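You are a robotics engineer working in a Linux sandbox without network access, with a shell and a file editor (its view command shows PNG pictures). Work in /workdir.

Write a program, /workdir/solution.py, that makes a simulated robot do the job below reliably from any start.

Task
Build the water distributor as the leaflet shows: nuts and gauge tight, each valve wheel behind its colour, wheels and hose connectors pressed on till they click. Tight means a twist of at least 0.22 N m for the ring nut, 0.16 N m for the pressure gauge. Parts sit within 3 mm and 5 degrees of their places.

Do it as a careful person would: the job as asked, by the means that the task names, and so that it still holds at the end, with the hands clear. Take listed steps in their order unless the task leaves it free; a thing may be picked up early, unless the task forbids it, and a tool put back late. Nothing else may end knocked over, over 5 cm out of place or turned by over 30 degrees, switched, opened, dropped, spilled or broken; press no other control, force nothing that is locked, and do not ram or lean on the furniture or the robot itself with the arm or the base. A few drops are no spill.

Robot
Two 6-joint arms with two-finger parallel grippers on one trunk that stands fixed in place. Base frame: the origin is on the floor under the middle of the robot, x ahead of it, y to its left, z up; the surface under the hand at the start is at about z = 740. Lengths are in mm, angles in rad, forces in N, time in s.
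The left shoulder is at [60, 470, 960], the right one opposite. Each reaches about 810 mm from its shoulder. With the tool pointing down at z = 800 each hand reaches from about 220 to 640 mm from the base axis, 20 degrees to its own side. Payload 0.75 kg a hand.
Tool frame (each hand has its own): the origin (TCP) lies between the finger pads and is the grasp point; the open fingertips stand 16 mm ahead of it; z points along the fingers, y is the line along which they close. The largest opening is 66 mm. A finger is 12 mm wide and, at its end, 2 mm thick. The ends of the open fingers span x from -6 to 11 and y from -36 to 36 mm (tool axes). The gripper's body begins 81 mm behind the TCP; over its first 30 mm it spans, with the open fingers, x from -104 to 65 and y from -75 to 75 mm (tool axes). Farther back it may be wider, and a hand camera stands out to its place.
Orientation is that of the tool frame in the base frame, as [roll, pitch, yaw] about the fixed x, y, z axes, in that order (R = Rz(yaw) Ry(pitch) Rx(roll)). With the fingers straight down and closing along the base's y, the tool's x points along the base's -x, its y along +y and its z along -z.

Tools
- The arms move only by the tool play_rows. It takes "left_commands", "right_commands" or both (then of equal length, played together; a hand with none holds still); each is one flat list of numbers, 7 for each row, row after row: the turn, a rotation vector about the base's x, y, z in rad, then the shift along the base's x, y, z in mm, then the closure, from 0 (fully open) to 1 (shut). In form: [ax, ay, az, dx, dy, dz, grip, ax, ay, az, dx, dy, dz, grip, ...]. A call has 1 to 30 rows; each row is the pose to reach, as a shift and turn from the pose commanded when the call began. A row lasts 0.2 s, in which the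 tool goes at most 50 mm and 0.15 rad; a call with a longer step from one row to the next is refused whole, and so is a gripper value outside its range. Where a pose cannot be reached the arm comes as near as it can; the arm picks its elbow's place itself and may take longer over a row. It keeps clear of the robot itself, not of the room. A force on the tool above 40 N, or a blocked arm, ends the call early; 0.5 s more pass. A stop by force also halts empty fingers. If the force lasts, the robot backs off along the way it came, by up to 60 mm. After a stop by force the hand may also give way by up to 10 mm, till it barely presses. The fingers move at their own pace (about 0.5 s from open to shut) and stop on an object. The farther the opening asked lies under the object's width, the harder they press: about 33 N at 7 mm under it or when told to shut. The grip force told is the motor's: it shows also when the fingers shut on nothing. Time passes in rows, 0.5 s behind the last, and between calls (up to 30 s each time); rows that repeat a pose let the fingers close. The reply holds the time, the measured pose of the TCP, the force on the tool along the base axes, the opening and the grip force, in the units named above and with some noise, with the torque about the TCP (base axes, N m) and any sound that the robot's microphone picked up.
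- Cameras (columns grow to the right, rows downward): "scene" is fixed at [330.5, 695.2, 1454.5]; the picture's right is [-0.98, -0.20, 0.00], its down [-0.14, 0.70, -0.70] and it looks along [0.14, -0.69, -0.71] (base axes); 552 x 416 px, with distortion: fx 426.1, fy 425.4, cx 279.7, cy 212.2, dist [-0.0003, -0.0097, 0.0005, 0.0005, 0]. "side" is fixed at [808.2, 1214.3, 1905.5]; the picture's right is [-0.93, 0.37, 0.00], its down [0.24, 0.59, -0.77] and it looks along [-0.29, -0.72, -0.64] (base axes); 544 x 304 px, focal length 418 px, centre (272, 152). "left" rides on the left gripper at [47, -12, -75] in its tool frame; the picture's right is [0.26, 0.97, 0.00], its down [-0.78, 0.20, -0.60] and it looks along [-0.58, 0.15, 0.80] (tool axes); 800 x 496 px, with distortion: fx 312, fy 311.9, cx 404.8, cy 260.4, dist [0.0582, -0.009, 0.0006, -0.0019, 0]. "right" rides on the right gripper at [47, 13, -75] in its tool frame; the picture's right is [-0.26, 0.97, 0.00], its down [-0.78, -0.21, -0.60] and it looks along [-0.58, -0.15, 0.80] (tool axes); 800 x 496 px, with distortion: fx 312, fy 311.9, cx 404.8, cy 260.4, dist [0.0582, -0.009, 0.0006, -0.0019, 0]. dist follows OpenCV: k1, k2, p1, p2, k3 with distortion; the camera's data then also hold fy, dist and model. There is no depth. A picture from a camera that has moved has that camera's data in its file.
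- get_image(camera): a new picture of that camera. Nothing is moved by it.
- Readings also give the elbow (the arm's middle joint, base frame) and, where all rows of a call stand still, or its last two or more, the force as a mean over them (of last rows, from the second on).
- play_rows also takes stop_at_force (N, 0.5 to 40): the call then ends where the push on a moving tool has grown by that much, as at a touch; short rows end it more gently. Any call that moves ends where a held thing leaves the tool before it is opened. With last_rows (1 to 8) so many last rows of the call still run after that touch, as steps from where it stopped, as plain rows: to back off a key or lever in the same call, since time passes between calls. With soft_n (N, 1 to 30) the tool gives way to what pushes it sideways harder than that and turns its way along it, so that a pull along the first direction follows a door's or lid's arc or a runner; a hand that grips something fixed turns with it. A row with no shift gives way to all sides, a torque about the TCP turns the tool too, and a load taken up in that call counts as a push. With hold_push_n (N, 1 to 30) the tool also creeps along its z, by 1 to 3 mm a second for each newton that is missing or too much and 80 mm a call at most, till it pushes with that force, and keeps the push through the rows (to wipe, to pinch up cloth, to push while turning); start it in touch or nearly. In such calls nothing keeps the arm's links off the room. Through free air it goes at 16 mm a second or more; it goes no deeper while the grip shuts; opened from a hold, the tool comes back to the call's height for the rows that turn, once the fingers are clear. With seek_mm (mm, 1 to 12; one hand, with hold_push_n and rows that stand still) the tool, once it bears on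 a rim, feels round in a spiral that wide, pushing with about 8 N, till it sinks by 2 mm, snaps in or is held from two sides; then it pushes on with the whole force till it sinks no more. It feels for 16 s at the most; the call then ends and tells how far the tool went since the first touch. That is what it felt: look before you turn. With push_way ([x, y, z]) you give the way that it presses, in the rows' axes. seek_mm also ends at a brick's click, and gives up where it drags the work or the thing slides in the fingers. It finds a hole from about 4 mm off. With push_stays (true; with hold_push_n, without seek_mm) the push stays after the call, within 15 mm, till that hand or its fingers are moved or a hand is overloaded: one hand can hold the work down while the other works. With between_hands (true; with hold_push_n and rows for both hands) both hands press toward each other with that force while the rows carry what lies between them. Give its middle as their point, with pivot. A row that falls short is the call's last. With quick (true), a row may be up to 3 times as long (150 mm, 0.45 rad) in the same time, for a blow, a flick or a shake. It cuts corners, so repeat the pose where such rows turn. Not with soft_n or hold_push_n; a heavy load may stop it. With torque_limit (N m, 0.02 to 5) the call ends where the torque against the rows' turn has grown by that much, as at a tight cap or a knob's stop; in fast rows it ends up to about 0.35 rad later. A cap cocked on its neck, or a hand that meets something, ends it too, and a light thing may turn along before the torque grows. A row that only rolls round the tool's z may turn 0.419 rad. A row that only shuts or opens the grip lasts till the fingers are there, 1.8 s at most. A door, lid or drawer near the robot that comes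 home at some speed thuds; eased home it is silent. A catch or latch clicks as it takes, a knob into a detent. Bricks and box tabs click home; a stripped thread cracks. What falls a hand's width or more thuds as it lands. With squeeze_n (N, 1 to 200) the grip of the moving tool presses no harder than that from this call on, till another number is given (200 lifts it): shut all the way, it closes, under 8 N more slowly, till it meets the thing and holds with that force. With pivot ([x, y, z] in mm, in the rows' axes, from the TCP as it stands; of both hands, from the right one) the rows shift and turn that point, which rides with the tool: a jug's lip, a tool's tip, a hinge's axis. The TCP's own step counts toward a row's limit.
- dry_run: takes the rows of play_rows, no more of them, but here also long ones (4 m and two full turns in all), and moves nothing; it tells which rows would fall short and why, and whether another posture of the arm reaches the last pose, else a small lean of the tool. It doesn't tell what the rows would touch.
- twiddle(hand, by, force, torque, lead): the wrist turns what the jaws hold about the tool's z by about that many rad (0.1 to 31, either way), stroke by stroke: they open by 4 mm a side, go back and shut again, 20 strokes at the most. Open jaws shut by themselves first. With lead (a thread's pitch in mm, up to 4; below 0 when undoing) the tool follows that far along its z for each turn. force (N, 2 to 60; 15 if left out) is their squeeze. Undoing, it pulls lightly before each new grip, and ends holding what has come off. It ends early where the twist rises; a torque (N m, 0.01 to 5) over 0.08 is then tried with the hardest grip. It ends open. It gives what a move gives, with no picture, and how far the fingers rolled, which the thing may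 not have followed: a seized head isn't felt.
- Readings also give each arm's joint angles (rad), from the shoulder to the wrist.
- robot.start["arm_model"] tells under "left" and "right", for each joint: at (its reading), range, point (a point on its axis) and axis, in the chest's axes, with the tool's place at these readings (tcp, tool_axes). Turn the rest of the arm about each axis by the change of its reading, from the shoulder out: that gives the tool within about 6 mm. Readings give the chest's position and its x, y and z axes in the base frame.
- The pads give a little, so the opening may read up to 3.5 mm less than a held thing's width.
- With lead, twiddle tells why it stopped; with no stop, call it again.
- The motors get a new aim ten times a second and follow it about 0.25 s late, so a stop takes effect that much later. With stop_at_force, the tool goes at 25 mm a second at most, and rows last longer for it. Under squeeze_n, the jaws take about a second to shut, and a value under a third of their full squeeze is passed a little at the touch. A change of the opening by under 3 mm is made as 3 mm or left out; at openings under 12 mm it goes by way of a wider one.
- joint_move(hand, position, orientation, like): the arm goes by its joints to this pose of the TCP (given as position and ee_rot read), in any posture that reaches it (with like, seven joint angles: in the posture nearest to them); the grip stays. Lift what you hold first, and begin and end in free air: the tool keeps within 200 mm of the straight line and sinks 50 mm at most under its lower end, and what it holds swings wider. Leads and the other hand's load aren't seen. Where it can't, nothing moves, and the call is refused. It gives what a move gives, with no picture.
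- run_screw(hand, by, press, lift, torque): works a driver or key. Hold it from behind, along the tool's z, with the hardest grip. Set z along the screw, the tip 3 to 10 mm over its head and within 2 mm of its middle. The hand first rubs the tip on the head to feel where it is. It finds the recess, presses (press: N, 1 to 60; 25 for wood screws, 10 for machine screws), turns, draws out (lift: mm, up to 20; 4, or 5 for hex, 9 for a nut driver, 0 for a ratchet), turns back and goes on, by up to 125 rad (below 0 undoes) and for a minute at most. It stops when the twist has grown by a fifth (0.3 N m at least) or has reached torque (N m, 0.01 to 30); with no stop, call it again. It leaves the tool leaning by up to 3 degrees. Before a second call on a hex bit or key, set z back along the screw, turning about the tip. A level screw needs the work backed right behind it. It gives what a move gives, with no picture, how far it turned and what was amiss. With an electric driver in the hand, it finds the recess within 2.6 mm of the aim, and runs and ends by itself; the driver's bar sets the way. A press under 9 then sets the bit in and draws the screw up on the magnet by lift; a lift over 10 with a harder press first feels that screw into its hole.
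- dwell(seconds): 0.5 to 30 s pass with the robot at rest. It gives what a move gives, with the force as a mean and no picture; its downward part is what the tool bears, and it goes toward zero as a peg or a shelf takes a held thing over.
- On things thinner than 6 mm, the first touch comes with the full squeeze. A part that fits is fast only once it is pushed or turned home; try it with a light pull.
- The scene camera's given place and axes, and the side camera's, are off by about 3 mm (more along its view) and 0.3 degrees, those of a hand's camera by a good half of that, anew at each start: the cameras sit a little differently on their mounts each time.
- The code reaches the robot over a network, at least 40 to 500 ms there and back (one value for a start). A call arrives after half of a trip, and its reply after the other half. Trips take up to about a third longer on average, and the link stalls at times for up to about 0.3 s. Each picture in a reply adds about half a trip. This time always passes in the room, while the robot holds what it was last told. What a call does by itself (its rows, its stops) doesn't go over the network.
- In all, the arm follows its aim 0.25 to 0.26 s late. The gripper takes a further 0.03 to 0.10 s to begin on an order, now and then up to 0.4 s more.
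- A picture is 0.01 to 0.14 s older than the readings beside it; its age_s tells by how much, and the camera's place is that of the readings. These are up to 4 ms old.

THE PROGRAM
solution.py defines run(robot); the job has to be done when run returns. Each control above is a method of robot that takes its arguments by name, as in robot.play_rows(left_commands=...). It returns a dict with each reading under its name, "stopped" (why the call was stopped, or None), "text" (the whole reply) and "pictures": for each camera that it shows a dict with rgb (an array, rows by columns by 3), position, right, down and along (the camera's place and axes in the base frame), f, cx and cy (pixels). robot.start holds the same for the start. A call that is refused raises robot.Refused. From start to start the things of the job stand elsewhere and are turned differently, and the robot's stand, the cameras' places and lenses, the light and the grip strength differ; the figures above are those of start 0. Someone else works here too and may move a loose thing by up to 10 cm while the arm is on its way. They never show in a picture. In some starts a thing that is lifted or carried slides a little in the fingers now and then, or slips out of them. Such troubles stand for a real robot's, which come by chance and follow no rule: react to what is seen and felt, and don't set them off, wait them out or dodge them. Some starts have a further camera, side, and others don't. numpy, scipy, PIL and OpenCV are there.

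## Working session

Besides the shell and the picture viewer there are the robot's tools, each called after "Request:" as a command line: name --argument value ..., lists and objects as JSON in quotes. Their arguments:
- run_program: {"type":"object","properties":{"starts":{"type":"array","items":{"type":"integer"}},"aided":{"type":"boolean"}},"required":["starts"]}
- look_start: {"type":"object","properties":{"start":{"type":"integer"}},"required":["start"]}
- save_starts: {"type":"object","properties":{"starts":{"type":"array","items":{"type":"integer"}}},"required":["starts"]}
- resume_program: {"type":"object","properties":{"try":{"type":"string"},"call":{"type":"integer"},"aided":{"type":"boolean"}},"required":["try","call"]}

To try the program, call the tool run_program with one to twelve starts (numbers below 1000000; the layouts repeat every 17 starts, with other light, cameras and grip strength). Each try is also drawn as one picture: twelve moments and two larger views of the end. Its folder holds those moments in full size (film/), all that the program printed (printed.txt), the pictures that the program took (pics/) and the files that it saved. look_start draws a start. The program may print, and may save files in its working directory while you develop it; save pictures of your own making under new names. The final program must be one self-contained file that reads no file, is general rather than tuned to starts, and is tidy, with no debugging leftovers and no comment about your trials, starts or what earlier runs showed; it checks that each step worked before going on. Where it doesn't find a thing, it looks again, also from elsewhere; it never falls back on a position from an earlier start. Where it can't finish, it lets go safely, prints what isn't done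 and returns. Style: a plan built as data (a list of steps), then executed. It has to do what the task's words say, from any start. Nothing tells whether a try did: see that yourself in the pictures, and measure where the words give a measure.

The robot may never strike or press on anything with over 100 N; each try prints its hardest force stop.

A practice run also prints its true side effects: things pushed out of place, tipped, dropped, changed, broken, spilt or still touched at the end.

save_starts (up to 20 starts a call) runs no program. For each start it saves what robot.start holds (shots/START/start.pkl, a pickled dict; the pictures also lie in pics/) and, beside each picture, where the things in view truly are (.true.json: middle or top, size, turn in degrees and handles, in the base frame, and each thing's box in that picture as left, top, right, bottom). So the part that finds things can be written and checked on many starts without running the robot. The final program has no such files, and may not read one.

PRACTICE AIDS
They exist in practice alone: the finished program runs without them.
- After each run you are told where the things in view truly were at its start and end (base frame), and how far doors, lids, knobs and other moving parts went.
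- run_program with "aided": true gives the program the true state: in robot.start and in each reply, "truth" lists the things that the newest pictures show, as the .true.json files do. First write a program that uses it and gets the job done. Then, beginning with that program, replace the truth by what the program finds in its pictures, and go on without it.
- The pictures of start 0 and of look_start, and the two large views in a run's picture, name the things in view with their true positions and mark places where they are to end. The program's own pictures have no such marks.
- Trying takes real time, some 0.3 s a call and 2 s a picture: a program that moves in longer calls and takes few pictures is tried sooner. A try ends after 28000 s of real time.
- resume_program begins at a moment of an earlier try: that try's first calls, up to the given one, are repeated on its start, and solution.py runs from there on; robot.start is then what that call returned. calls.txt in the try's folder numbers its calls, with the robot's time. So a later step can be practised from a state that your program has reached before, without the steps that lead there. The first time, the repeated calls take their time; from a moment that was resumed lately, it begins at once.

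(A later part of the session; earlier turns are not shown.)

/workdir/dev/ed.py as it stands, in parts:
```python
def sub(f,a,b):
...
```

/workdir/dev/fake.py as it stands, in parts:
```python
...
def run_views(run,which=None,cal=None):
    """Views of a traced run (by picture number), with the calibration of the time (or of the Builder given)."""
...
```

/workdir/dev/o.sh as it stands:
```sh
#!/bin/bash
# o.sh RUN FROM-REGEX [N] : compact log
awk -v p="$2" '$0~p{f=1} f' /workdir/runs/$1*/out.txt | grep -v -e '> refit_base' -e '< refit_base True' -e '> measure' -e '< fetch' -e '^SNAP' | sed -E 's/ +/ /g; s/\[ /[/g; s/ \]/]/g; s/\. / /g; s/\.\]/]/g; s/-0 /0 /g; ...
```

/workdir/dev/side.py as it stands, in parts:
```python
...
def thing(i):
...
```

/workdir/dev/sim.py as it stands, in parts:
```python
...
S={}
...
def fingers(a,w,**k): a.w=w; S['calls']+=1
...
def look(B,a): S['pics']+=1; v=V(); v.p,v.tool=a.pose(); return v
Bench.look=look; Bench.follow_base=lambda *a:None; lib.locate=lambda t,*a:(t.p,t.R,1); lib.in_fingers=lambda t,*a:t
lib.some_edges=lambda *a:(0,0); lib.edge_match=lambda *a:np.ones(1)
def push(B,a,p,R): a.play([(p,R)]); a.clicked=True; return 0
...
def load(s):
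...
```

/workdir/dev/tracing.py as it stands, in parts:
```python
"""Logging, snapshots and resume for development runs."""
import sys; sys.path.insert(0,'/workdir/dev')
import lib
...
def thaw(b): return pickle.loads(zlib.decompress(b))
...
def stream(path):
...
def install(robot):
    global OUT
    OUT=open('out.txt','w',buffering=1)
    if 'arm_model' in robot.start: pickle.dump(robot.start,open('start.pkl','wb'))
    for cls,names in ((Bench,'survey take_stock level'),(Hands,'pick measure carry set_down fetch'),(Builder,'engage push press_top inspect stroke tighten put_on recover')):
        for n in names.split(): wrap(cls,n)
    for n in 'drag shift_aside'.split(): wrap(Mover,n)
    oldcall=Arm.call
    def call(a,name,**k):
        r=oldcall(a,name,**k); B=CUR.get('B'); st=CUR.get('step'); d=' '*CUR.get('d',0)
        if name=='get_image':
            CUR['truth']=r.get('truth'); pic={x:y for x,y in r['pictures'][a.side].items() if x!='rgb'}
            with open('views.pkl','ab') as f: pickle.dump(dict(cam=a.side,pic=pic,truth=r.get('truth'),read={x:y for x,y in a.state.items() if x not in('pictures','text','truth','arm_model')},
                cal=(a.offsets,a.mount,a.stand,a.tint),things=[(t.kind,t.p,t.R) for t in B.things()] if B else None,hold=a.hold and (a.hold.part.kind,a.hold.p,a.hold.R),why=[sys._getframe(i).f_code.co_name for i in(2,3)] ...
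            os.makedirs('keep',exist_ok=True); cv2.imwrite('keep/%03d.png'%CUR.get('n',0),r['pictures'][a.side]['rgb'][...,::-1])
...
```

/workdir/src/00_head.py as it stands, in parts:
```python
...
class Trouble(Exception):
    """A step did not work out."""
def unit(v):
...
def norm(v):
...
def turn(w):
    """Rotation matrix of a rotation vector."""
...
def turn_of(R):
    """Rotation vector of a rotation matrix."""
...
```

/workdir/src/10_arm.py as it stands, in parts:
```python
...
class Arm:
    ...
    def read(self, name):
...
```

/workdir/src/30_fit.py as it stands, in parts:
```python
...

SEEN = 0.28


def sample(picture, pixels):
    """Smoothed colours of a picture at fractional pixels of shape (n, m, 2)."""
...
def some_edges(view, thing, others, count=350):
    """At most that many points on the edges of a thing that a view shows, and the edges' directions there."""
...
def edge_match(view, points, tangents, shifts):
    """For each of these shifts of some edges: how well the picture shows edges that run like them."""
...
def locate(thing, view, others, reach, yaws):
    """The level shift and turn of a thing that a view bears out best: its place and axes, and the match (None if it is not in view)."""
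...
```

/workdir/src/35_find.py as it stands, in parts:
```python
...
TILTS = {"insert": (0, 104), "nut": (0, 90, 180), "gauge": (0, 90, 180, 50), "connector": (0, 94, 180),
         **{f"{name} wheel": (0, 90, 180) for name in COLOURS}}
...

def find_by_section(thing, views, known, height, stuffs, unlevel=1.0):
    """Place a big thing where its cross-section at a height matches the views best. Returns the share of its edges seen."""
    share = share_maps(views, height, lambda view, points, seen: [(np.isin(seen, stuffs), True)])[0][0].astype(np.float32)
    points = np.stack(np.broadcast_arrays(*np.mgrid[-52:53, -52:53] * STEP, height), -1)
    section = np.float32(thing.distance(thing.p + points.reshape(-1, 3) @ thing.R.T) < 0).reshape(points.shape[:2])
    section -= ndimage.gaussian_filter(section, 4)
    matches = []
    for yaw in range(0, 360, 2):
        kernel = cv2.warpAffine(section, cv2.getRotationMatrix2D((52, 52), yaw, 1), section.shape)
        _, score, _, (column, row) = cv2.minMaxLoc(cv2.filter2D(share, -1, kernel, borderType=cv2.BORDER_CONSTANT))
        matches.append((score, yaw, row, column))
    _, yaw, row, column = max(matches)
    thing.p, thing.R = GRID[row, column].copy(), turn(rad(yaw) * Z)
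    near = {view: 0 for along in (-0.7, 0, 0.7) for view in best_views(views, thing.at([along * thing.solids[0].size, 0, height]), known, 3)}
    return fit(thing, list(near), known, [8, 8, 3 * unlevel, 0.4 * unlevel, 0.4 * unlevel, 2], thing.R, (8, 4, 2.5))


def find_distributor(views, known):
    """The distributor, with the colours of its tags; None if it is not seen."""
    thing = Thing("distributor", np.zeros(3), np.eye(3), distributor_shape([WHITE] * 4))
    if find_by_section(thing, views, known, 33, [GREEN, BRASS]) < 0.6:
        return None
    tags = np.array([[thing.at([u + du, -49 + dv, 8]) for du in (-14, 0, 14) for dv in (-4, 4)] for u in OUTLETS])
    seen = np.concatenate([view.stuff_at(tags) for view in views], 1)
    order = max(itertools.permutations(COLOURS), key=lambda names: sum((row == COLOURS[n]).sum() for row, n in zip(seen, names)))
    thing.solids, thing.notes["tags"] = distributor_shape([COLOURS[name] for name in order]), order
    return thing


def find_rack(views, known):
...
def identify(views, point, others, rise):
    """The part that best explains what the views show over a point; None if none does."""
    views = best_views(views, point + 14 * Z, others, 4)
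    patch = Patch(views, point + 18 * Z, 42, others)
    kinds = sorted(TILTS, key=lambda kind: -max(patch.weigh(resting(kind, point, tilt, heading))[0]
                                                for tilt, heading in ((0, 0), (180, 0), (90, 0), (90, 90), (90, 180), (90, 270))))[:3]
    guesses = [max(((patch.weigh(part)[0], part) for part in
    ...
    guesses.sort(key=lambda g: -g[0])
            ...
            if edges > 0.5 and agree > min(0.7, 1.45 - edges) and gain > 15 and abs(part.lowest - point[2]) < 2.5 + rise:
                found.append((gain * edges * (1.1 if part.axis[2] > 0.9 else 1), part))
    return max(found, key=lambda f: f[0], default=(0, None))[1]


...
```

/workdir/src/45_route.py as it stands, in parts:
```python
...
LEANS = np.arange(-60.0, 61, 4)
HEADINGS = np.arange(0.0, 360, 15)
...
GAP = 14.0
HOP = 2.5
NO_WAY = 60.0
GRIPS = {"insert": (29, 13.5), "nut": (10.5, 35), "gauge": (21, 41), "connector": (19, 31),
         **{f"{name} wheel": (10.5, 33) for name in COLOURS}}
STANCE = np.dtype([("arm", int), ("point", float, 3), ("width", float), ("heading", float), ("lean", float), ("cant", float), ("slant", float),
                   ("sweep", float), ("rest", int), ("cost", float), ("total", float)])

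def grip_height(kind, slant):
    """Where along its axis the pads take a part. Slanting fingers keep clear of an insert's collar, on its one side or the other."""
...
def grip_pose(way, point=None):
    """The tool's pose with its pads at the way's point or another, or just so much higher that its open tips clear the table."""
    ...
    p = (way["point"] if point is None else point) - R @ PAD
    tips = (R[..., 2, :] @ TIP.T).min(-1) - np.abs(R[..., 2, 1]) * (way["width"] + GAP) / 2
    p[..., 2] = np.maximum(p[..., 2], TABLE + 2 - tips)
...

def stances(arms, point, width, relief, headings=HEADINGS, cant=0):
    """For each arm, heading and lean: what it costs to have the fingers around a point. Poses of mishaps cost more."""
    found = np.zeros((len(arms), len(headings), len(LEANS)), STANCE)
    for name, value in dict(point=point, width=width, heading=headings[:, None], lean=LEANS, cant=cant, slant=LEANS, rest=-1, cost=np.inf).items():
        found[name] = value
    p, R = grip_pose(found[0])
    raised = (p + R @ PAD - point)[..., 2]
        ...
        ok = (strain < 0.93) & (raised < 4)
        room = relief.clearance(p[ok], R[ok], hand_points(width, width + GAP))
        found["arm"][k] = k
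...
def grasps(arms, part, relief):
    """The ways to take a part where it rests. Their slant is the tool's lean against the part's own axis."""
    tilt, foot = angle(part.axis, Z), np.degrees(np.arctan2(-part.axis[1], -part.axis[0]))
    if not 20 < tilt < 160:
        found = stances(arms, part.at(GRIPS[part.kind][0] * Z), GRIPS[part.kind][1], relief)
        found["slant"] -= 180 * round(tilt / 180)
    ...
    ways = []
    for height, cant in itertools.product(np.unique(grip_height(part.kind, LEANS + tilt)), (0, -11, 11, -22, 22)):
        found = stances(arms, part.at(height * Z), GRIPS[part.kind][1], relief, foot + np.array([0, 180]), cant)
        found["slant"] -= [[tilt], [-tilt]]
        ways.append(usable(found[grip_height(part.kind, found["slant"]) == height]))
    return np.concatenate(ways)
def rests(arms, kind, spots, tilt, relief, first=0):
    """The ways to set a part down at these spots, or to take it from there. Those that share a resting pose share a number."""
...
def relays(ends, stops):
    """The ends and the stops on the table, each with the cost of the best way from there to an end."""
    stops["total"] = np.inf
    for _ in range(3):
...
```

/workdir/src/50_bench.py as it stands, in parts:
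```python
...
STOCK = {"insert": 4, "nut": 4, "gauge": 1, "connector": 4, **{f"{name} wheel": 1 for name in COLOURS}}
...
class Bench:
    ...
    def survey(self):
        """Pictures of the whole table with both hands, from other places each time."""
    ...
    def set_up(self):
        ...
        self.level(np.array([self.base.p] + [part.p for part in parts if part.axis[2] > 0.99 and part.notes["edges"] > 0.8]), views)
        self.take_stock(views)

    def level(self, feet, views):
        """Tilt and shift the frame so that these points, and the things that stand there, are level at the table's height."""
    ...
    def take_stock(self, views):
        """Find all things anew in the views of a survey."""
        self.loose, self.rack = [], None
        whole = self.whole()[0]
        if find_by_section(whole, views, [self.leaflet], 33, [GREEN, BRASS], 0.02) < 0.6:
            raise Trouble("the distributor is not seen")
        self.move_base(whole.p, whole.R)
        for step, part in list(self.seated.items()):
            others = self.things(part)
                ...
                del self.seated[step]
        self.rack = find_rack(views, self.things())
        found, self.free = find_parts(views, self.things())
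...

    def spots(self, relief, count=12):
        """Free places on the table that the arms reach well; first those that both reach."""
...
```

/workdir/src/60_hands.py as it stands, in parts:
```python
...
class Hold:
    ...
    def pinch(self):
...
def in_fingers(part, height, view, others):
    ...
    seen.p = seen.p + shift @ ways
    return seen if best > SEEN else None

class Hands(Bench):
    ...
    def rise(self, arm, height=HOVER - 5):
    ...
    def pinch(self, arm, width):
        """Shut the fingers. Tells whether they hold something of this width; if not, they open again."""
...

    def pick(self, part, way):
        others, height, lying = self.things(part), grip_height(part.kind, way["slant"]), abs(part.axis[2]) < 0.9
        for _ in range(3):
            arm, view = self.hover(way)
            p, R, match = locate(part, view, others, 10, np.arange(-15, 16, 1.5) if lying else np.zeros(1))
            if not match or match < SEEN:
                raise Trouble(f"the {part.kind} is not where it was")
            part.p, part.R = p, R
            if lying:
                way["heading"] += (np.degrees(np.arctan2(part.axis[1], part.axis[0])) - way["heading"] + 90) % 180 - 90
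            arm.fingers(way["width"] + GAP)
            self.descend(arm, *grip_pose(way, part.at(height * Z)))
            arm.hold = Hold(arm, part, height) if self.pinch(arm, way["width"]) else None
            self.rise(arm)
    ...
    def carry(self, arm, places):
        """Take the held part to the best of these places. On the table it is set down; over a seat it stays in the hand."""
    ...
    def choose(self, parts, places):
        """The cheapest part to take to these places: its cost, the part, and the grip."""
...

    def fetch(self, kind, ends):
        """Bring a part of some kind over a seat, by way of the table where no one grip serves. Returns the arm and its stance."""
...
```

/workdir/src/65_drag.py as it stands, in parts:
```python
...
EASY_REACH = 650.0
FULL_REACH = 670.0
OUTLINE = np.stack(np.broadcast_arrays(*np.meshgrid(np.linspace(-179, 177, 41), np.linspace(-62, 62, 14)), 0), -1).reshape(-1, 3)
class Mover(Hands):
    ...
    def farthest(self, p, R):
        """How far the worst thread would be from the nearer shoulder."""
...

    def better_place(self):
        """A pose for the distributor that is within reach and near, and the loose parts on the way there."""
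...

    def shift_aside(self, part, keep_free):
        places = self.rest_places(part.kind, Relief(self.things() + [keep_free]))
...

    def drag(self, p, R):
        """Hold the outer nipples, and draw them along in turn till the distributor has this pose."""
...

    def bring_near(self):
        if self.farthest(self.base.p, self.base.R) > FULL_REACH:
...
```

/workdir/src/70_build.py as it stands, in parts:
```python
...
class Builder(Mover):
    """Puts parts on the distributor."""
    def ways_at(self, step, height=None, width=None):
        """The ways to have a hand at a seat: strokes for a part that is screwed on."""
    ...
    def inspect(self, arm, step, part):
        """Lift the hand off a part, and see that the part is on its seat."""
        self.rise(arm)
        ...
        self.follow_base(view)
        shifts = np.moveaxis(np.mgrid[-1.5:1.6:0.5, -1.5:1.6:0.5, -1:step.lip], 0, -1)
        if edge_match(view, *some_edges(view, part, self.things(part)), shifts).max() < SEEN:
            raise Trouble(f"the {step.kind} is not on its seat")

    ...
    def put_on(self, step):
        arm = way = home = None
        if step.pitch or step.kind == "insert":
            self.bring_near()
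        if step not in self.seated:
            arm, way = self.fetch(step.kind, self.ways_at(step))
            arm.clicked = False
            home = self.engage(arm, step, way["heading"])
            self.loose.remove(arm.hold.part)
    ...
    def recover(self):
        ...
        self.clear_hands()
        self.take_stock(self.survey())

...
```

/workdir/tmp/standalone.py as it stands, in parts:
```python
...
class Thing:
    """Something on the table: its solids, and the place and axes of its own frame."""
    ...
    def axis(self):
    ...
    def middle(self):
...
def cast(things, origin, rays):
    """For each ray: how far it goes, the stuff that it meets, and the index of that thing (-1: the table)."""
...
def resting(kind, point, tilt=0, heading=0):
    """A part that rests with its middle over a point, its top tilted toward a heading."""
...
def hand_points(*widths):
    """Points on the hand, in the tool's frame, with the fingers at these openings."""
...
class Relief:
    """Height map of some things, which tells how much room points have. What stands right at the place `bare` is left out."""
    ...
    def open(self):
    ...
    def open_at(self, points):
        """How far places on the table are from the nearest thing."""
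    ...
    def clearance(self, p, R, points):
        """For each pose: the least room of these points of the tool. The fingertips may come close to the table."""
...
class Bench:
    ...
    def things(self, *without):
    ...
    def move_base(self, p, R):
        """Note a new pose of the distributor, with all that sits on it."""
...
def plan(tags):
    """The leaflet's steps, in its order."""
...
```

```bash
cd /workdir && cat > dev/when.py <<'EOF'
"""when.py RUN name : when (by picture) the true places of things changed."""
import sys; sys.path.insert(0,'/workdir/dev')
from tracing import *
run,name=sys.argv[1:3]; seen={}
for i,e in enumerate(stream(f'/workdir/runs/{run}/views.pkl')):
    for t in e['truth'] or []:
        if name in t['name'] and t['centre'][2]<775:
            k=min(seen,key=lambda k:norm(np.subtract(k[:3],t['centre'])),default=None)
            if k is None or norm(np.subtract(k[:3],t['centre']))>4: k=(*t['centre'],t['tilt']); seen[k]=[]
            seen[k].append((i,round(e['read']['clock']),e['why'][0]))
for k,v in seen.items(): print(k,v[0],v[-1])
EOF
python3 dev/when.py 044_start4 insert;  python3 dev/when.py 043_start8 insert; dev/o.sh 044_start4 '> drag' 130 | awk 'NR<16 || NR>48' | sed '/recover/q'
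```

```text
(637.0, 334.0, 761.0, 0) (0, 8, 'survey') (72, 530, 'hover')
(398.0, 372.0, 761.0, 0) (0, 8, 'survey') (37, 322, 'drag')
(369.0, -9.0, 761.0, 0) (0, 8, 'survey') (69, 482, 'hover')
(734.0, 313.0, 761.0, 0) (0, 8, 'survey') (75, 577, 'hover')
(363.0, 305.0, 751.0, 104) (38, 333, 'hover') (78, 628, 'hover')
(374.0, 57.0, 751.0, 104) (80, 663, 'hover') (80, 663, 'hover')
(664.0, 287.0, 761.0, 0) (0, 8, 'survey') (75, 592, 'hover')
(312.0, 59.0, 761.0, 0) (0, 8, 'survey') (41, 388, 'hover')
(329.0, 308.0, 761.0, 0) (0, 8, 'survey') (43, 430, 'inspect')
(314.0, 202.0, 761.0, 0) (0, 8, 'survey') (38, 319, 'hover')
(398.0, 253.0, 751.0, 104) (44, 440, 'hover') (82, 724, 'hover')
(315.0, 36.0, 761.0, 0) (77, 630, 'hover') (77, 630, 'hover')
(317.0, 42.0, 750.0, 104) (84, 756, 'hover') (84, 756, 'hover')
 > drag [514.6 101.4 740] [3]
  222 L3 [266.4 419.8 949.1] h-0.6 l-0.1 F [3 -1 1] T0.06 w66.0 
  226 R16 [266.4 -419.8 949] h0.3 l-0.1 F [4 2 -0] T-0.05 w44.0 
  232 L23 [582.4 151.9 832.2] h104.7 l-28.5 F [-8 3 0] T-0.07 w66.0 
  pic 34 left 
 summit follow_base [0 -1.2 0.6] m0.50 bg0.16
  234 L3 [582.5 151.6 832.7] h104.7 l-28.5 F [-8 3 1] T-0.01 w29.0 
  237 L10 [581.3 153.6 780.7] h104.7 l-28.1 F [0 0 2] T-0.01 w29.0 
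  238 L2 [582 153 782.4] h104.8 l-28.1 F [0 0 -3] T0.01 w29.0 
  239 L3 [582.6 153.4 782.5] h104.9 l-28.1 F [3 -3 -1] T0.01 w15.2 
  241 R3 [266.3 -419.8 949] h0.3 l-0.2 F [1 1 0] T-0.08 w66.0 
  246 R22 [582.8 -43.2 819.5] h74.9 l48.0 F [-8 -4 3] T0.05 w66.0 
  pic 35 right 
 summit follow_base [0 0.5 0.3] m0.47 bg0.24
  249 R3 [582.5 -42.2 819.6] h75.1 l48.1 F [-9 -6 2] T-0.06 w29.0 
  289 R2 [491.6 -26.5 781.8] h75.2 l47.9 F [15 3 -4] T0.07 w15.2 
  291 L2 [513.4 170.6 782.8] h104.9 l-28.3 F [17 0 -0] T-0.07 w15.2 
  292 R2 [487.9 -26.2 781.6] h75.1 l47.8 F [14 2 -4] T0.13 w15.2 
  293 L2 [508.7 170.8 782.8] h105.0 l-28.4 F [17 0 0] T-0.03 w15.2 
  294 R2 [482.9 -25.6 781.6] h74.8 l47.8 F [14 1 -4] T0.11 w15.2 
  295 L2 [504.3 171.5 782.8] h104.7 l-28.1 F [18 -2 0] T-0.01 w15.2 
  296 R2 [478.3 -25 781.6] h74.6 l47.8 F [14 0 -3] T0.16 w15.2 
  297 L2 [502.8 171.7 782.7] h103.9 l-28.1 F [7 6 2] T0.37 w15.2 
  298 R2 [477.9 -24.9 781.6] h74.6 l47.9 F [12 -2 -1] T-0.31 w15.2 
  300 L2 [502.7 171.7 782.6] h104.4 l-28.2 F [5 5 4] T-0.03 w15.2 
  301 R2 [477.8 -24.7 781.8] h74.6 l48.0 F [14 -2 -2] T-0.18 w15.2 
  302 L2 [502.6 171.8 782.6] h104.5 l-28.1 F [3 8 2] T0.13 w15.2 
  303 R2 [477.1 -24.9 781.7] h74.6 l47.8 F [14 -1 -4] T-0.04 w15.2 
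  304 L2 [502.1 171.7 783] h104.4 l-28.1 F [1 9 2] T0.14 w15.2 
  305 R2 [476.8 -24.8 781.7] h74.7 l47.9 F [12 -4 -0] T-0.38 w15.2 
  306 L2 [501.8 172 782.9] h103.9 l-28.1 F [-1 1 0] T0.1 w15.2 
  308 R3 [475.6 -23.8 781.7] h75.0 l47.9 F [-3 -3 0] T0.04 w15.2 
  309 L2 [501.9 171.9 782.8] h103.9 l-28.1 F [-2 2 0] T0.11 w15.2 
  310 L3 [501.4 171 783.5] h103.8 l-28.5 F [-4 1 0] T0.01 w29.2 
  313 L7 [501.8 168.6 826.8] h103.5 l-28.9 F [0 0 -3] T0.01 w29.2 
  314 L3 [501.9 168.7 827.3] h103.6 l-28.9 F [-1 0 -4] T0.03 w66.0 
  315 R2 [475.6 -23.6 781.7] h75.0 l47.9 F [-3 -4 1] T0.05 w15.2 
  317 R3 [474.9 -24.6 780.8] h75.1 l47.6 F [-3 -2 0] T-0.06 w29.2 
  319 R7 [475.5 -25.8 822.2] h74.6 l47.5 F [4 4 -4] T-0.02 w29.2 
  322 R3 [475.2 -24.7 823.3] h74.9 l47.9 F [-1 0 1] T-0.05 w66.0 
  pic 36 left 
  pic 37 right 
 summit follow_base [-0.3 -0.8 -0.4] m0.54 bg0.17
 summit follow_base [0.1 0 0.8] m0.46 bg0.23
 summit follow_base [-0.1 0.2 -0.8] m0.54 bg0.17
 summit follow_base [0 0.2 0.6] m0.46 bg0.23
 > fetch insert [323]
 > pick insert[398.5 375.8 740] t0 <L [398 376 769] h60 l12 s12 sw0 r-1 c0.2/0.2>
  329 R21 [266.9 -419.5 948.7] h0.1 l-0.0 F [4 1 1] T0.05 w66.0 
  333 L15 [399.5 376.1 813.5] h59.8 l11.9 F [5 -2 -3] T0.08 w66.0 
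  pic 38 left 
 summit pick [0 -0.4 8.5] m0.05 bg0.02
 ! pick the insert is not where it was
 ! fetch the insert is not where it was
! put_on the insert is not where it was
> recover
```

View /workdir/runs/044_start4/film.png

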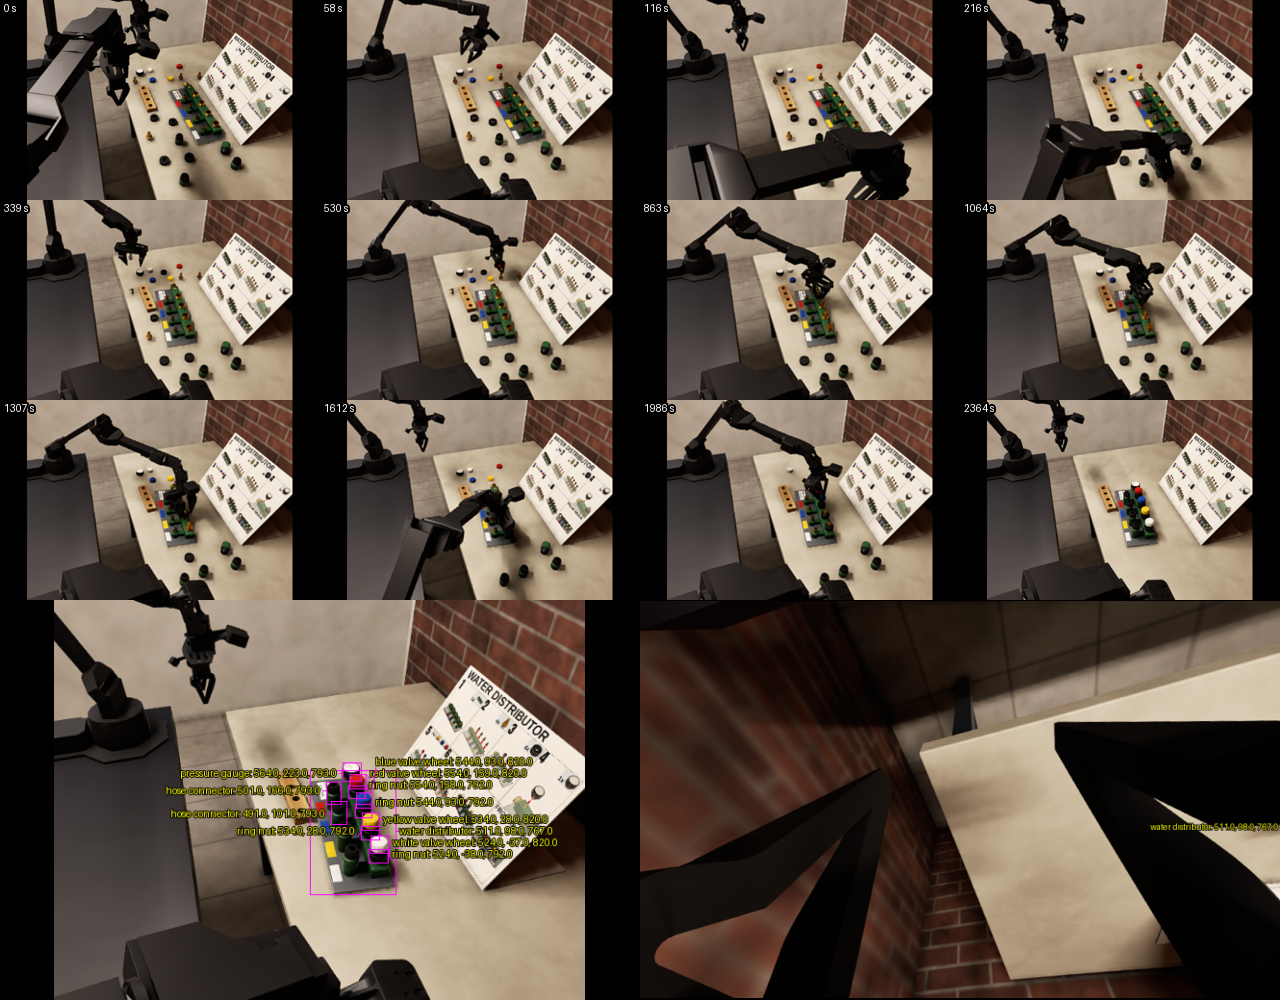

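```bash
cd /workdir && cat > dev/cover.py <<'EOF'
"""How often a part that was moved by up to 100 mm (standing or lying) can be gripped."""
import sys; sys.path.insert(0,'/workdir/dev')
from sim import *
rng=np.random.default_rng(0); kinds=sys.argv[1].split(','); N=int(sys.argv[2]); rows=[]
for s in range(17):
    B=load(s)
    try: B.bring_near()
    except Trouble as e: print(s,e)
    for part in [t for t in B.loose if t.kind.split()[-1] in kinds]:
        rel=Relief(B.things(part)); none=Relief([]); n=0
        while n<N:
            a=rng.uniform(0,6.28); pt=np.r_[part.middle[:2]+rng.uniform(40,100)*np.array([np.cos(a),np.sin(a)]),TABLE]
            if rel.open_at(pt)<30 or pt[0]<290: continue
            n+=1
            for tilt in TILTS[part.kind][:3]:
                q=resting(part.kind,pt,tilt,rng.uniform(0,360)); w=grasps(B.arms,q,rel)
                rows.append((s,tilt,min(norm((pt-x.shoulder)[:2]) for x in B.arms),len(w)>0,len(w)>0 or len(grasps(B.arms,q,none))>0,*pt[:2]))
rows=np.array(rows,float)
for tilt in np.unique(rows[:,1]):
    print('tilt',tilt,end=': ')
    for lo,hi in((0,560),(560,600),(600,640),(640,680),(680,720),(720,900)):
        r=rows[(rows[:,1]==tilt)&(rows[:,2]>=lo)&(rows[:,2]<hi)]; print('%d-%d n%d ok%.2f free%.2f'%(lo,hi,len(r),r[:,3].mean() if len(r) else 0,r[:,4].mean() if len(r) else 0),end=' | ')
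    print()
EOF
time python3 dev/cover.py insert 8
```

```text
Still running in the background as job /tmp/bash_jobs.1000/0de09ba119cb (pid 2645).
```

```bash
cd /workdir && kill -- -$(cat /tmp/bash_jobs.1000/0de09ba119cb/pid); sed -i 's/while n<N:/for _ in range(200):/; s/if rel.open_at(pt)<30 or pt\[0\]<290: continue/if n>=N or rel.open_at(pt)<30 or pt[0]<min(part.p[0],300): continue/' dev/cover.py; time timeout 500 python3 dev/cover.py insert 8
```

```text
tilt 0.0: 0-560 n355 ok1.00 free1.00 | 560-600 n19 ok1.00 free1.00 | 600-640 n37 ok1.00 free1.00 | 640-680 n45 ok1.00 free1.00 | 680-720 n37 ok1.00 free1.00 | 720-900 n10 ok0.50 free0.60 | 
tilt 104.0: 0-560 n355 ok1.00 free1.00 | 560-600 n19 ok1.00 free1.00 | 600-640 n37 ok0.95 free1.00 | 640-680 n45 ok0.78 free0.89 | 680-720 n37 ok0.38 free0.59 | 720-900 n10 ok0.30 free0.50 | 
real	1m34.515s
user	1m30.783s
sys	0m0.336s
```

```bash
cd /workdir && python3 - <<'EOF'
import sys; sys.path.insert(0,'dev')
from ed import sub
f='src/45_route.py'
sub(f,'("width", float)','("opening", float)')
sub(f,'(way["width"] + GAP) / 2','way["opening"] / 2')
sub(f,'headings=HEADINGS, cant=0):','headings=HEADINGS, cant=0, gap=GAP):')
sub(f,'''    for name, value in dict(point=point, width=width, heading=headings[:, None], lean=LEANS, cant=cant, slant=LEANS, rest=-1, cost=np.inf).items():
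        found[name] = value
''','''    found["point"], found["opening"], found["rest"], found["cost"] = point, width + gap, -1, np.inf
    found["heading"], found["lean"], found["slant"], found["cant"] = headings[:, None], LEANS, LEANS, cant
''')
sub(f,'hand_points(width, width + GAP))','hand_points(width, width + gap))')
sub(f,'''    for height, cant in itertools.product(np.unique(grip_height(part.kind, LEANS + tilt)), (0, -11, 11, -22, 22)):
        found = stances(arms, part.at(height * Z), GRIPS[part.kind][1], relief, foot + np.array([0, 180]), cant)
        found["slant"] -= [[tilt], [-tilt]]
''','''    for height, cant, askew in itertools.product(np.unique(grip_height(part.kind, LEANS + tilt)), range(-22, 23, 11), range(-40, 41, 20)):
        found = stances(arms, part.at(height * Z), GRIPS[part.kind][1], relief, foot + askew + np.array([0, 180]), cant, GAP + abs(askew) / 2)
        found["slant"] -= [[tilt], [-tilt]]
        found["cost"] += (askew / 12) ** 2
''')
sub(f,'''Their slant is the tool's lean against the part's own axis."""''','''Their slant is the tool's lean against the part's own axis.

    A lying part may be taken a little askew or from one side, for the pads turn it as they shut.
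    """''')
f='src/60_hands.py'
sub(f,'''            part.p, part.R = p, R
            if lying:
                way["heading"] += (np.degrees(np.arctan2(part.axis[1], part.axis[0])) - way["heading"] + 90) % 180 - 90
            arm.fingers(way["width"] + GAP)''','''            way["heading"] += np.degrees(turn_of(R @ part.R.T)[2])
            part.p, part.R = p, R
            arm.fingers(way["opening"])''')
sub(f,'self.pinch(arm, way["width"])','self.pinch(arm, GRIPS[part.kind][1])')
f='src/65_drag.py'
s=open(f).read()
a=s.index('    def better_place'); b=s.index('    def shift_aside')
s=s[:a]+'''    def barred_grips(self, kind):
        """For each part of a kind that only the distributor keeps from being gripped: the grips that it would have."""
        barred = []
        for part in self.loose:
            if part.kind == kind and not len(grasps(self.arms, part, Relief(self.things(part)))):
                ways = grasps(self.arms, part, Relief(self.things(part, self.base, *self.seated.values())))
                barred += [np.sort(ways, order="cost")[:12]] * bool(len(ways))
        return barred

    def better_place(self, barred):
        """A pose for the distributor that is near, within reach and clear of these grips, and the loose parts on the way there."""
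        base, own = self.base, Relief([self.base, *self.seated.values()])
        fixed = Relief([thing for thing in (self.leaflet, self.rack) if thing])
        middles = np.array([part.middle for part in self.loose]).reshape(-1, 3) * [1, 1, 0] + (TABLE + 4) * Z
        grips = [(*grip_pose(ways), hand_points(ways["opening"].max())) for ways in barred]
        choices = []
        for dx, dy, yaw in itertools.product(range(-96, 37, 6), range(-48, 49, 8), range(-12, 13, 3)):
            spin = turn(rad(yaw) * Z)
            p, R = base.p + [dx, dy, 0], spin @ base.R
            if fixed.open_at(p + OUTLINE @ R.T).min() > 12:
                local = np.abs((middles - p) @ R)[:, :2] - [179, 62]
                blocked = np.linalg.norm(np.maximum(local, 0), axis=1) < 27
                cost = max(self.farthest(p, R) - EASY_REACH, 0) + np.hypot(dx, dy) / 4 + abs(yaw) / 2 + 5 * blocked.sum()
                for places, axes, points in grips:
                    cost += (14 - min(own.clearance(base.p + (places - p) @ spin, spin.T @ axes, points).max(), 14)) ** 2 / 2
                choices.append((cost, p, R, list(itertools.compress(self.loose, blocked))))
        return min(choices, key=lambda choice: choice[0], default=(0, base.p, base.R, []))[1:]

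'''+s[b:]
a=s.index('    def bring_near')
s=s[:a]+'''    def make_room(self, kind):
        """Move the distributor if its threads are too far away, or if it bars the way to a part of this kind."""
        barred, far = self.barred_grips(kind), self.farthest(self.base.p, self.base.R)
        if barred or far > FULL_REACH and kind in ("insert", "nut", "gauge"):
            p, R, blocking = self.better_place(barred)
            if self.farthest(p, R) < far - 8 or barred and np.abs(p - self.base.p + OUTLINE @ (R - self.base.R).T).max() > 5:
                for part in blocking:
                    self.shift_aside(part, Thing("distributor", p, R, self.base.solids))
                self.drag(p, R)
'''
open(f,'w').write(s)
sub('src/70_build.py','''        if step.pitch or step.kind == "insert":
            self.bring_near()
        if step not in self.seated:
''','''        if step not in self.seated:
            if not any(part.kind == "connector" for part in self.seated.values()):
                self.make_room(step.kind)
''')
EOF
sed -i 's/B.bring_near()/B.make_room("insert")/' dev/cover.py dev/g1.py; python3 dev/sim.py 6 -v | cut -c1-250 | head -9 &  timeout 500 python3 dev/cover.py insert 4; wait
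```

```text
   insert 1 R[429 -63](l4 s4 c0.2) >(l4 c0.4) R[ 416 -126](l0 s0 c0.2) >(l0 c0.5) DRAG [-54.  16.] 0 far 640 L[491 390](l-16 s-16 c0.3) =l-16 c0.3
   insert 2 L[620 267](l-28 s-28 c0.5) =l-28 c0.5
   insert 3 L[315 207](l-40 s-40 c0.7) =l-40 c1.1
   insert 4 R[642 -40](l44 s44 c2.5) =l44 c0.8
   ring nut 1 L[356 -13](l20 s20 c0.3) =l20 c3.5
   ring nut 2 L[334 -88](l28 s28 c0.5) =l28 c5.0
   ring nut 3 R[ 356 -213](l28 s28 c0.5) =l28 c4.2
   ring nut 4 R[ 538 -232](l16 s16 c0.3) =l16 c3.2
   pressure gauge L[366 284](l8 s8 c0.2) =l8 c1.7
tilt 0.0: 0-560 n187 ok1.00 free1.00 | 560-600 n9 ok1.00 free1.00 | 600-640 n19 ok1.00 free1.00 | 640-680 n28 ok1.00 free1.00 | 680-720 n14 ok1.00 free1.00 | 720-900 n5 ok0.00 free0.20 | 
tilt 104.0: 0-560 n187 ok1.00 free1.00 | 560-600 n9 ok1.00 free1.00 | 600-640 n19 ok1.00 free1.00 | 640-680 n28 ok1.00 free1.00 | 680-720 n14 ok0.71 free1.00 | 720-900 n5 ok0.00 free0.20 | 
```

```bash
cd /workdir
sed -n 632,640p runs/044_start4/out.txt | grep pic; sed -n 1248,1256p runs/044_start1/out.txt | grep pic;  grep -B1 -e 'summit measure.*m0.3[0-4]' -e 'summit follow_base.*m0.3[0-4]' runs/044_start4/out.txt
```

```text
  > pick nut[422.5  97.3 740. ] t0 <L [423.  97. 750.] h15 l24 s24 sw0 r-1 c0.5/0.5>
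   . pic 86 left 
     summit pick [0.  0.5 0.5] m0.23 bg0.11
  ! pick the nut is not where it was
  > pick white wheel[503.4 325.2 757. ] t180 <L [503. 325. 747.] h45 l52 s-128 sw0 r-1 c1.2/1.2>
   . pic 75 left 
     summit pick [ 0. -2. -3.] m0.18 bg0.07
  ! pick the white wheel is not where it was
    . pic 33 right 
      summit measure [-0.4  0.5  0. ] m0.30 bg0.10
--
     pinch [ 2.55 -0.    8.46] slant 36.7 tilt 0.6 TRUE [537.0, 29.0, 836.0] tilt 0 (off [-3.4 -5.1 -0.1])
     summit follow_base [-0.1 -0.3  0.6] m0.32 bg0.13
--
    . pic 142 right 
      summit measure [ 0.   0.3 -0.3] m0.34 bg0.10
```

```bash
cd /workdir && python3 dev/show.py 044_start1 75:60:60 && cp tmp/a.png tmp/b.png && python3 dev/show.py 044_start4 86:60:60 33:50:20 && python3 -c "
import cv2,numpy as np
a=cv2.imread('tmp/a.png');b=cv2.imread('tmp/b.png');cv2.imwrite('tmp/a.png',np.hstack([a[:,:1040],b[:,:520]]))"
```

```text
(no output)
```

View /workdir/tmp/a.png

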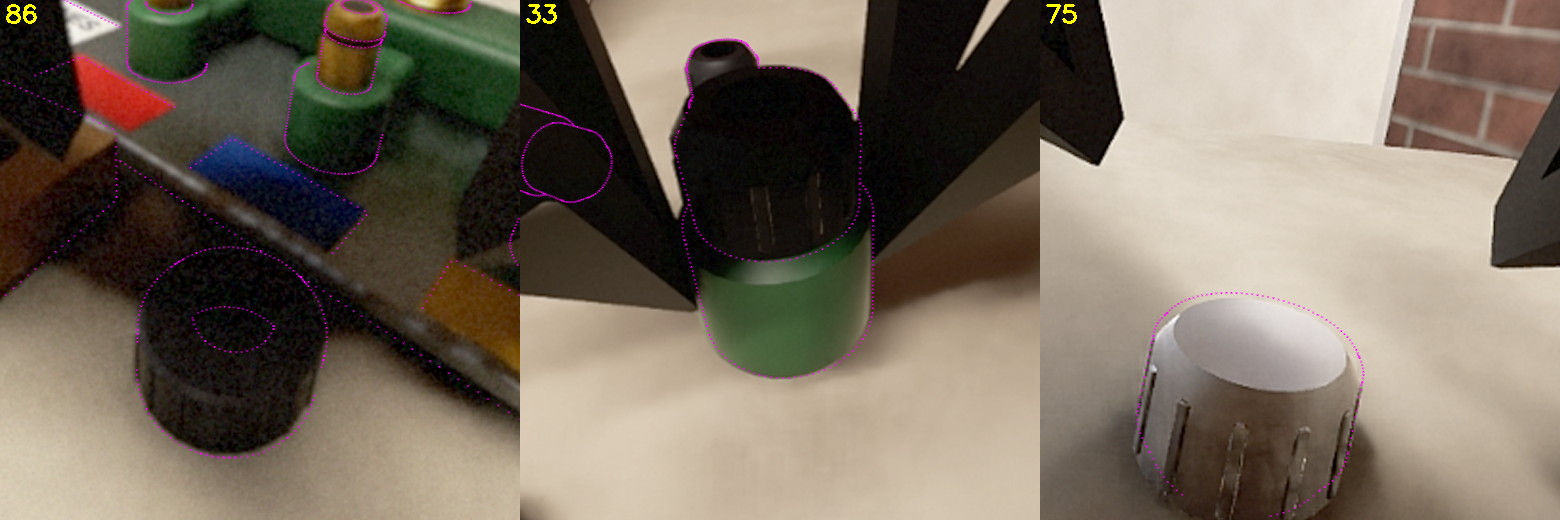

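```bash
cd /workdir && cat > dev/stat1.py <<'EOF'
import sys; sys.path.insert(0,'/workdir/dev')
from tracing import *
from fake import run_views
def both(B,v,kind,seat,lip,skip):
    part=Thing(kind,B.base.at(seat),np.eye(3)); whole,others=B.whole(); others=[t for t in others if t is not skip]
    shifts=np.moveaxis(np.mgrid[-1.5:1.6:0.5,-1.5:1.6:0.5,-1:2],0,-1)
    P,T=some_edges(v,part,[whole]+others)
    if len(P)<60: return None
    a=edge_match(v,P,T,shifts).max()
    P,T=some_edges(v,whole,others,9999); far,_,ix=cast([part],v.C,unit(P-v.C)); h=(ix==0)&(far<np.linalg.norm(P-v.C,axis=1)-2)
    return round(float(a),2),round(float(edge_match(v,P[h],T[h],shifts).max()),2),int(h.sum())
for run in sys.argv[1:]:
    E=[e['why'] for e in stream(f'/workdir/runs/{run}/views.pkl')]
    arms,V=run_views(run,{i for i,w in enumerate(E) if w[0]=='inspect'}); R={}; W=[]
    for v in V:
        B=thaw(v.e['B']); steps=plan(B.base.notes['tags']); st=[s for s in B.seated if s.name==v.e['step']][0]; me=B.seated[st]; me.p,me.R=B.base.at(st.seat),np.eye(3)
        whole,others=B.whole(); p,Rr,m=locate(whole,v,others,8,np.arange(-3,3.1,.3)); B.move_base(p,Rr)
        whole.p=whole.p+np.array([14,-9,0]); W.append((round(m,2),round(locate(whole,v,others,8,np.arange(-3,3.1,.6))[2],2)))
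        R.setdefault(st.kind.split()[-1],[[],[]])[0].append(both(B,v,st.kind,st.seat,st.lip,me))
        names=[s.name for s in steps]; i=names.index(st.name); me.done=True
        if i<16:
            n=steps[i+1]; r=both(B,v,n.kind,n.seat,n.lip,None)
            if r: R.setdefault(n.kind.split()[-1],[[],[]])[1].append(r)
    print(run,'base',W)
    for k,(a,b) in R.items(): print('  ',k,'present',*a,'ABSENT',*b)
EOF
python3 dev/stat1.py 044_start1 > tmp/s1.txt & python3 dev/stat1.py 044_start4; wait; cat tmp/s1.txt
```

```text
044_start4 base [(0.46, 0.18), (0.45, 0.18), (0.4, 0.11), (0.44, 0.18), (0.42, 0.17), (0.4, 0.12), (0.47, 0.15), (0.38, 0.11), (0.38, 0.13), (0.41, 0.19), (0.38, 0.18), (0.47, 0.24), (0.47, 0.18), (0.44, 0.16), (0.43, 0.14), (0.4, 0.19), (0.44, 0.2)]
   insert present (0.42, 0.2, 54) (0.39, 0.23, 63) (0.4, 0.22, 61) (0.45, 0.29, 43) ABSENT (0.23, 0.54, 55) (0.3, 0.58, 62) (0.19, 0.69, 28)
   nut present (0.42, 0.22, 101) (0.41, 0.18, 112) (0.42, 0.22, 127) (0.39, 0.17, 91) ABSENT (0.26, 0.43, 77) (0.25, 0.49, 34) (0.25, 0.49, 85) (0.24, 0.45, 126)
   gauge present (0.69, 0.15, 47) ABSENT
   wheel present (0.49, 0.11, 86) (0.45, 0.08, 99) (0.5, 0.24, 136) (0.51, 0.25, 115) ABSENT (0.07, 0.41, 85) (0.14, 0.35, 62) (0.16, 0.41, 39) (0.12, 0.51, 98)
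   connector present (0.37, 0.16, 140) (0.36, 0.16, 145) (0.39, 0.11, 115) (0.48, 0.19, 105) ABSENT (0.16, 0.42, 127) (0.16, 0.44, 140)
044_start1 base [(0.55, 0.23), (0.52, 0.25), (0.48, 0.17), (0.46, 0.19), (0.49, 0.14), (0.48, 0.22), (0.35, 0.15), (0.37, 0.16), (0.38, 0.19), (0.51, 0.22), (0.45, 0.21), (0.43, 0.17), (0.4, 0.16), (0.41, 0.19), (0.4, 0.2), (0.44, 0.16), (0.41, 0.22)]
   insert present (0.55, 0.25, 53) (0.58, 0.24, 68) (0.57, 0.24, 58) (0.52, 0.27, 48) ABSENT (0.41, 0.67, 26) (0.4, 0.64, 51) (0.17, 0.65, 28)
   nut present (0.5, 0.24, 97) (0.49, 0.21, 124) (0.47, 0.26, 118) (0.48, 0.21, 89) ABSENT (0.33, 0.45, 88) (0.28, 0.47, 118) (0.19, 0.46, 120)
   gauge present (0.73, 0.24, 35) ABSENT
   wheel present (0.57, 0.11, 81) (0.55, 0.14, 96) (0.58, 0.12, 96) (0.44, 0.09, 79) ABSENT (0.15, 0.42, 59) (0.15, 0.41, 35) (0.12, 0.52, 75) (0.1, 0.63, 74)
   connector present (0.38, 0.12, 118) (0.31, 0.15, 163) (0.44, 0.14, 134) (0.47, 0.2, 109) ABSENT (0.13, 0.31, 42) (0.1, 0.39, 94) (0.14, 0.49, 138)
```

```bash
cd /workdir && python3 - <<'EOF'
import sys; sys.path.insert(0,'dev')
from ed import sub
sub('src/30_fit.py','''
SEEN = 0.28

''','''
''')
f='src/50_bench.py'
sub(f,'match < SEEN','match < 0.27')
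sub(f,'''        self.take_stock(views)

    def level''','''        self.look_round(views)

    def level''')
sub(f,'''        self.loose, self.rack = [], None
        whole = self.whole()[0]
        if find_by_section(whole, views, [self.leaflet], 33, [GREEN, BRASS], 0.02) < 0.6:
            raise Trouble("the distributor is not seen")
''','''        whole = self.whole()[0]
        if find_by_section(whole, views, [self.leaflet], 33, [GREEN, BRASS]) < 0.6:
            raise Trouble("the distributor is not seen")
        self.loose = []
''')
sub(f,'self.rack = find_rack(views, self.things())','self.rack = find_rack(views, self.things(self.rack)) or self.rack')
sub(f,'''    def spots(''','''    def look_round(self, views):
        """Take stock from a survey; if something is missing, look again from elsewhere."""
        self.take_stock(views)
        if not self.rack or any(sum(thing.kind == kind for thing in self.things()) < count for kind, count in STOCK.items()):
            self.take_stock(views + self.survey())

    def spots(''')
f='src/35_find.py'
sub(f,'unlevel=1.0):','unlevel=0.02):')
sub(f,'33, [GREEN, BRASS]) < 0.6','33, [GREEN, BRASS], unlevel=1) < 0.6')
sub(f,'(1.1 if part.axis[2] > 0.9 else 1)','(1 + 0.1 * part.axis[2])')
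f='src/45_route.py'
sub(f,'("rest", int), ','("rest", int), ("relay", bool), ')
sub(f,'stops["total"] = np.inf','stops["relay"], stops["total"] = True, np.inf')
f='src/60_hands.py'
sub(f,'best > SEEN','best > 0.2')
sub(f,'''    def pick(self, part, way):
''','''    def pick(self, part, way):
        """Take a part, after a close look. Returns the arm, or None if the part turns out to rest the other way up."""
''')
sub(f,'''            if not match or match < SEEN:
''','''            if match and not lying and 180 in TILTS[part.kind]:
                flipped = resting(part.kind, np.r_[part.middle[:2], part.lowest], 180 * (part.axis[2] > 0))
                flipped.p, _, rival = locate(flipped, view, others, 10, np.zeros(1))
                if rival and rival > max(match + 0.04 + 0.05 * part.axis[2], 0.2):
                    part.p, part.R = flipped.p, flipped.R
                    return None
            if not match or match < 0.16:
''')
s=open(f).read()
a=s.index('    def fetch')
s=s[:a]+'''    def route(self, parts, ends):
        """The part to take, the grip, and the places to take it to: the ends, and stops on the table where no one grip serves."""
        kind, relief = parts[0].kind, Relief(self.things())
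        places, stops = ends, np.zeros(0, STANCE)
        cost, part, way = self.choose(parts, places)
        for hops, tilt in enumerate(TILTS[kind][:2], 1):
            if cost > ends["cost"].min() + 1 + hops * (HOP + 3):
                stops = np.r_[stops, rests(self.arms, kind, self.spots(relief), tilt, relief, stops["rest"].max(initial=0) + 1)]
                places = relays(ends, stops)
                cost, part, way = self.choose(parts, places)
        if cost > NO_WAY:
            raise Trouble(f"no grip takes the {kind} to its place")
        return part, way, places

    def fetch(self, parts, ends):
        """Bring one of these parts to one of these ends. Returns the arm and its stance."""
        if not parts or not len(ends):
            raise Trouble("its place is out of reach" if parts else "the part is not seen")
        for _ in range(7):
            part, way, places = self.route(parts, ends)
            arm, parts = self.pick(part, way), [part]
            if arm:
                place = self.carry(arm, places)
                if not place["relay"]:
                    return arm, place
        raise Trouble(f"the {part.kind} does not get to its place")

    def rest_places(self, kind, relief):
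        """The ways to set a part down on a free place, standing rather than otherwise."""
        places = np.concatenate([rests(self.arms, kind, self.spots(relief), tilt, relief) for tilt in TILTS[kind][:3]])
        places["total"] += 3 * (places["slant"] != places["lean"])
        return places
'''
open(f,'w').write(s)
f='src/65_drag.py'
s=open(f).read()
a=s.index('    def shift_aside'); b=s.index('    def drag')
open(f,'w').write(s[:a]+s[b:])
sub(f,'''self.shift_aside(part, Thing("distributor", p, R, self.base.solids))''','''self.fetch([part], self.rest_places(part.kind, Relief(self.things() + [Thing("distributor", p, R, self.base.solids)])))''')
f='src/70_build.py'
sub(f,'self.fetch(step.kind, self.ways_at(step))','self.fetch([part for part in self.loose if part.kind == step.kind], self.ways_at(step))')
sub(f,'self.take_stock(self.survey())','self.look_round(self.survey())')
sub(f,'''        shifts = np.moveaxis(np.mgrid[-1.5:1.6:0.5, -1.5:1.6:0.5, -1:step.lip], 0, -1)
        if edge_match(view, *some_edges(view, part, self.things(part)), shifts).max() < SEEN:
''','''        shifts = np.moveaxis(np.mgrid[-1.5:1.6:0.5, -1.5:1.6:0.5, -1:5], 0, -1)
        points, tangents = some_edges(view, *self.whole(), count=9999)
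        covered = cast([part], view.C, unit(points - view.C))[0] < np.linalg.norm(points - view.C, axis=1) - 2
        if edge_match(view, *some_edges(view, part, self.things(part)), shifts).max() < edge_match(view, points[covered], tangents[covered], shifts).max():
''')
sub(f,'''and see that the part is on its seat."""''','''and see that the picture shows the part on its seat rather than what it would cover."""''')
sub('dev/tracing.py',"'drag shift_aside'","'drag'")
sub('dev/sim.py',"lib.some_edges=lambda *a:(0,0); lib.edge_match=lambda *a:np.ones(1)","""def inspect(B,a,st,part): B.rise(a); a.w=66; part.p,part.R=B.base.at(st.seat),np.eye(3)
Builder.inspect=inspect""")
sub('dev/sim.py',"(t.p,t.R,1)","(t.p,t.R,1 if t in S['B'].loose else .1)")
EOF
grep -n SEEN src/*; python3 dev/sim.py 15 6 & python3 dev/sim.py 12 8; wait
```

```text
12 fails 0 hops 4 calls 474 cpu 12 0 []
15 fails 0 hops 4 calls 556 cpu 15 0 []
8 fails 0 hops 4 calls 547 cpu 14 0 []
6 fails 0 hops 2 calls 504 cpu 12 0 []
```

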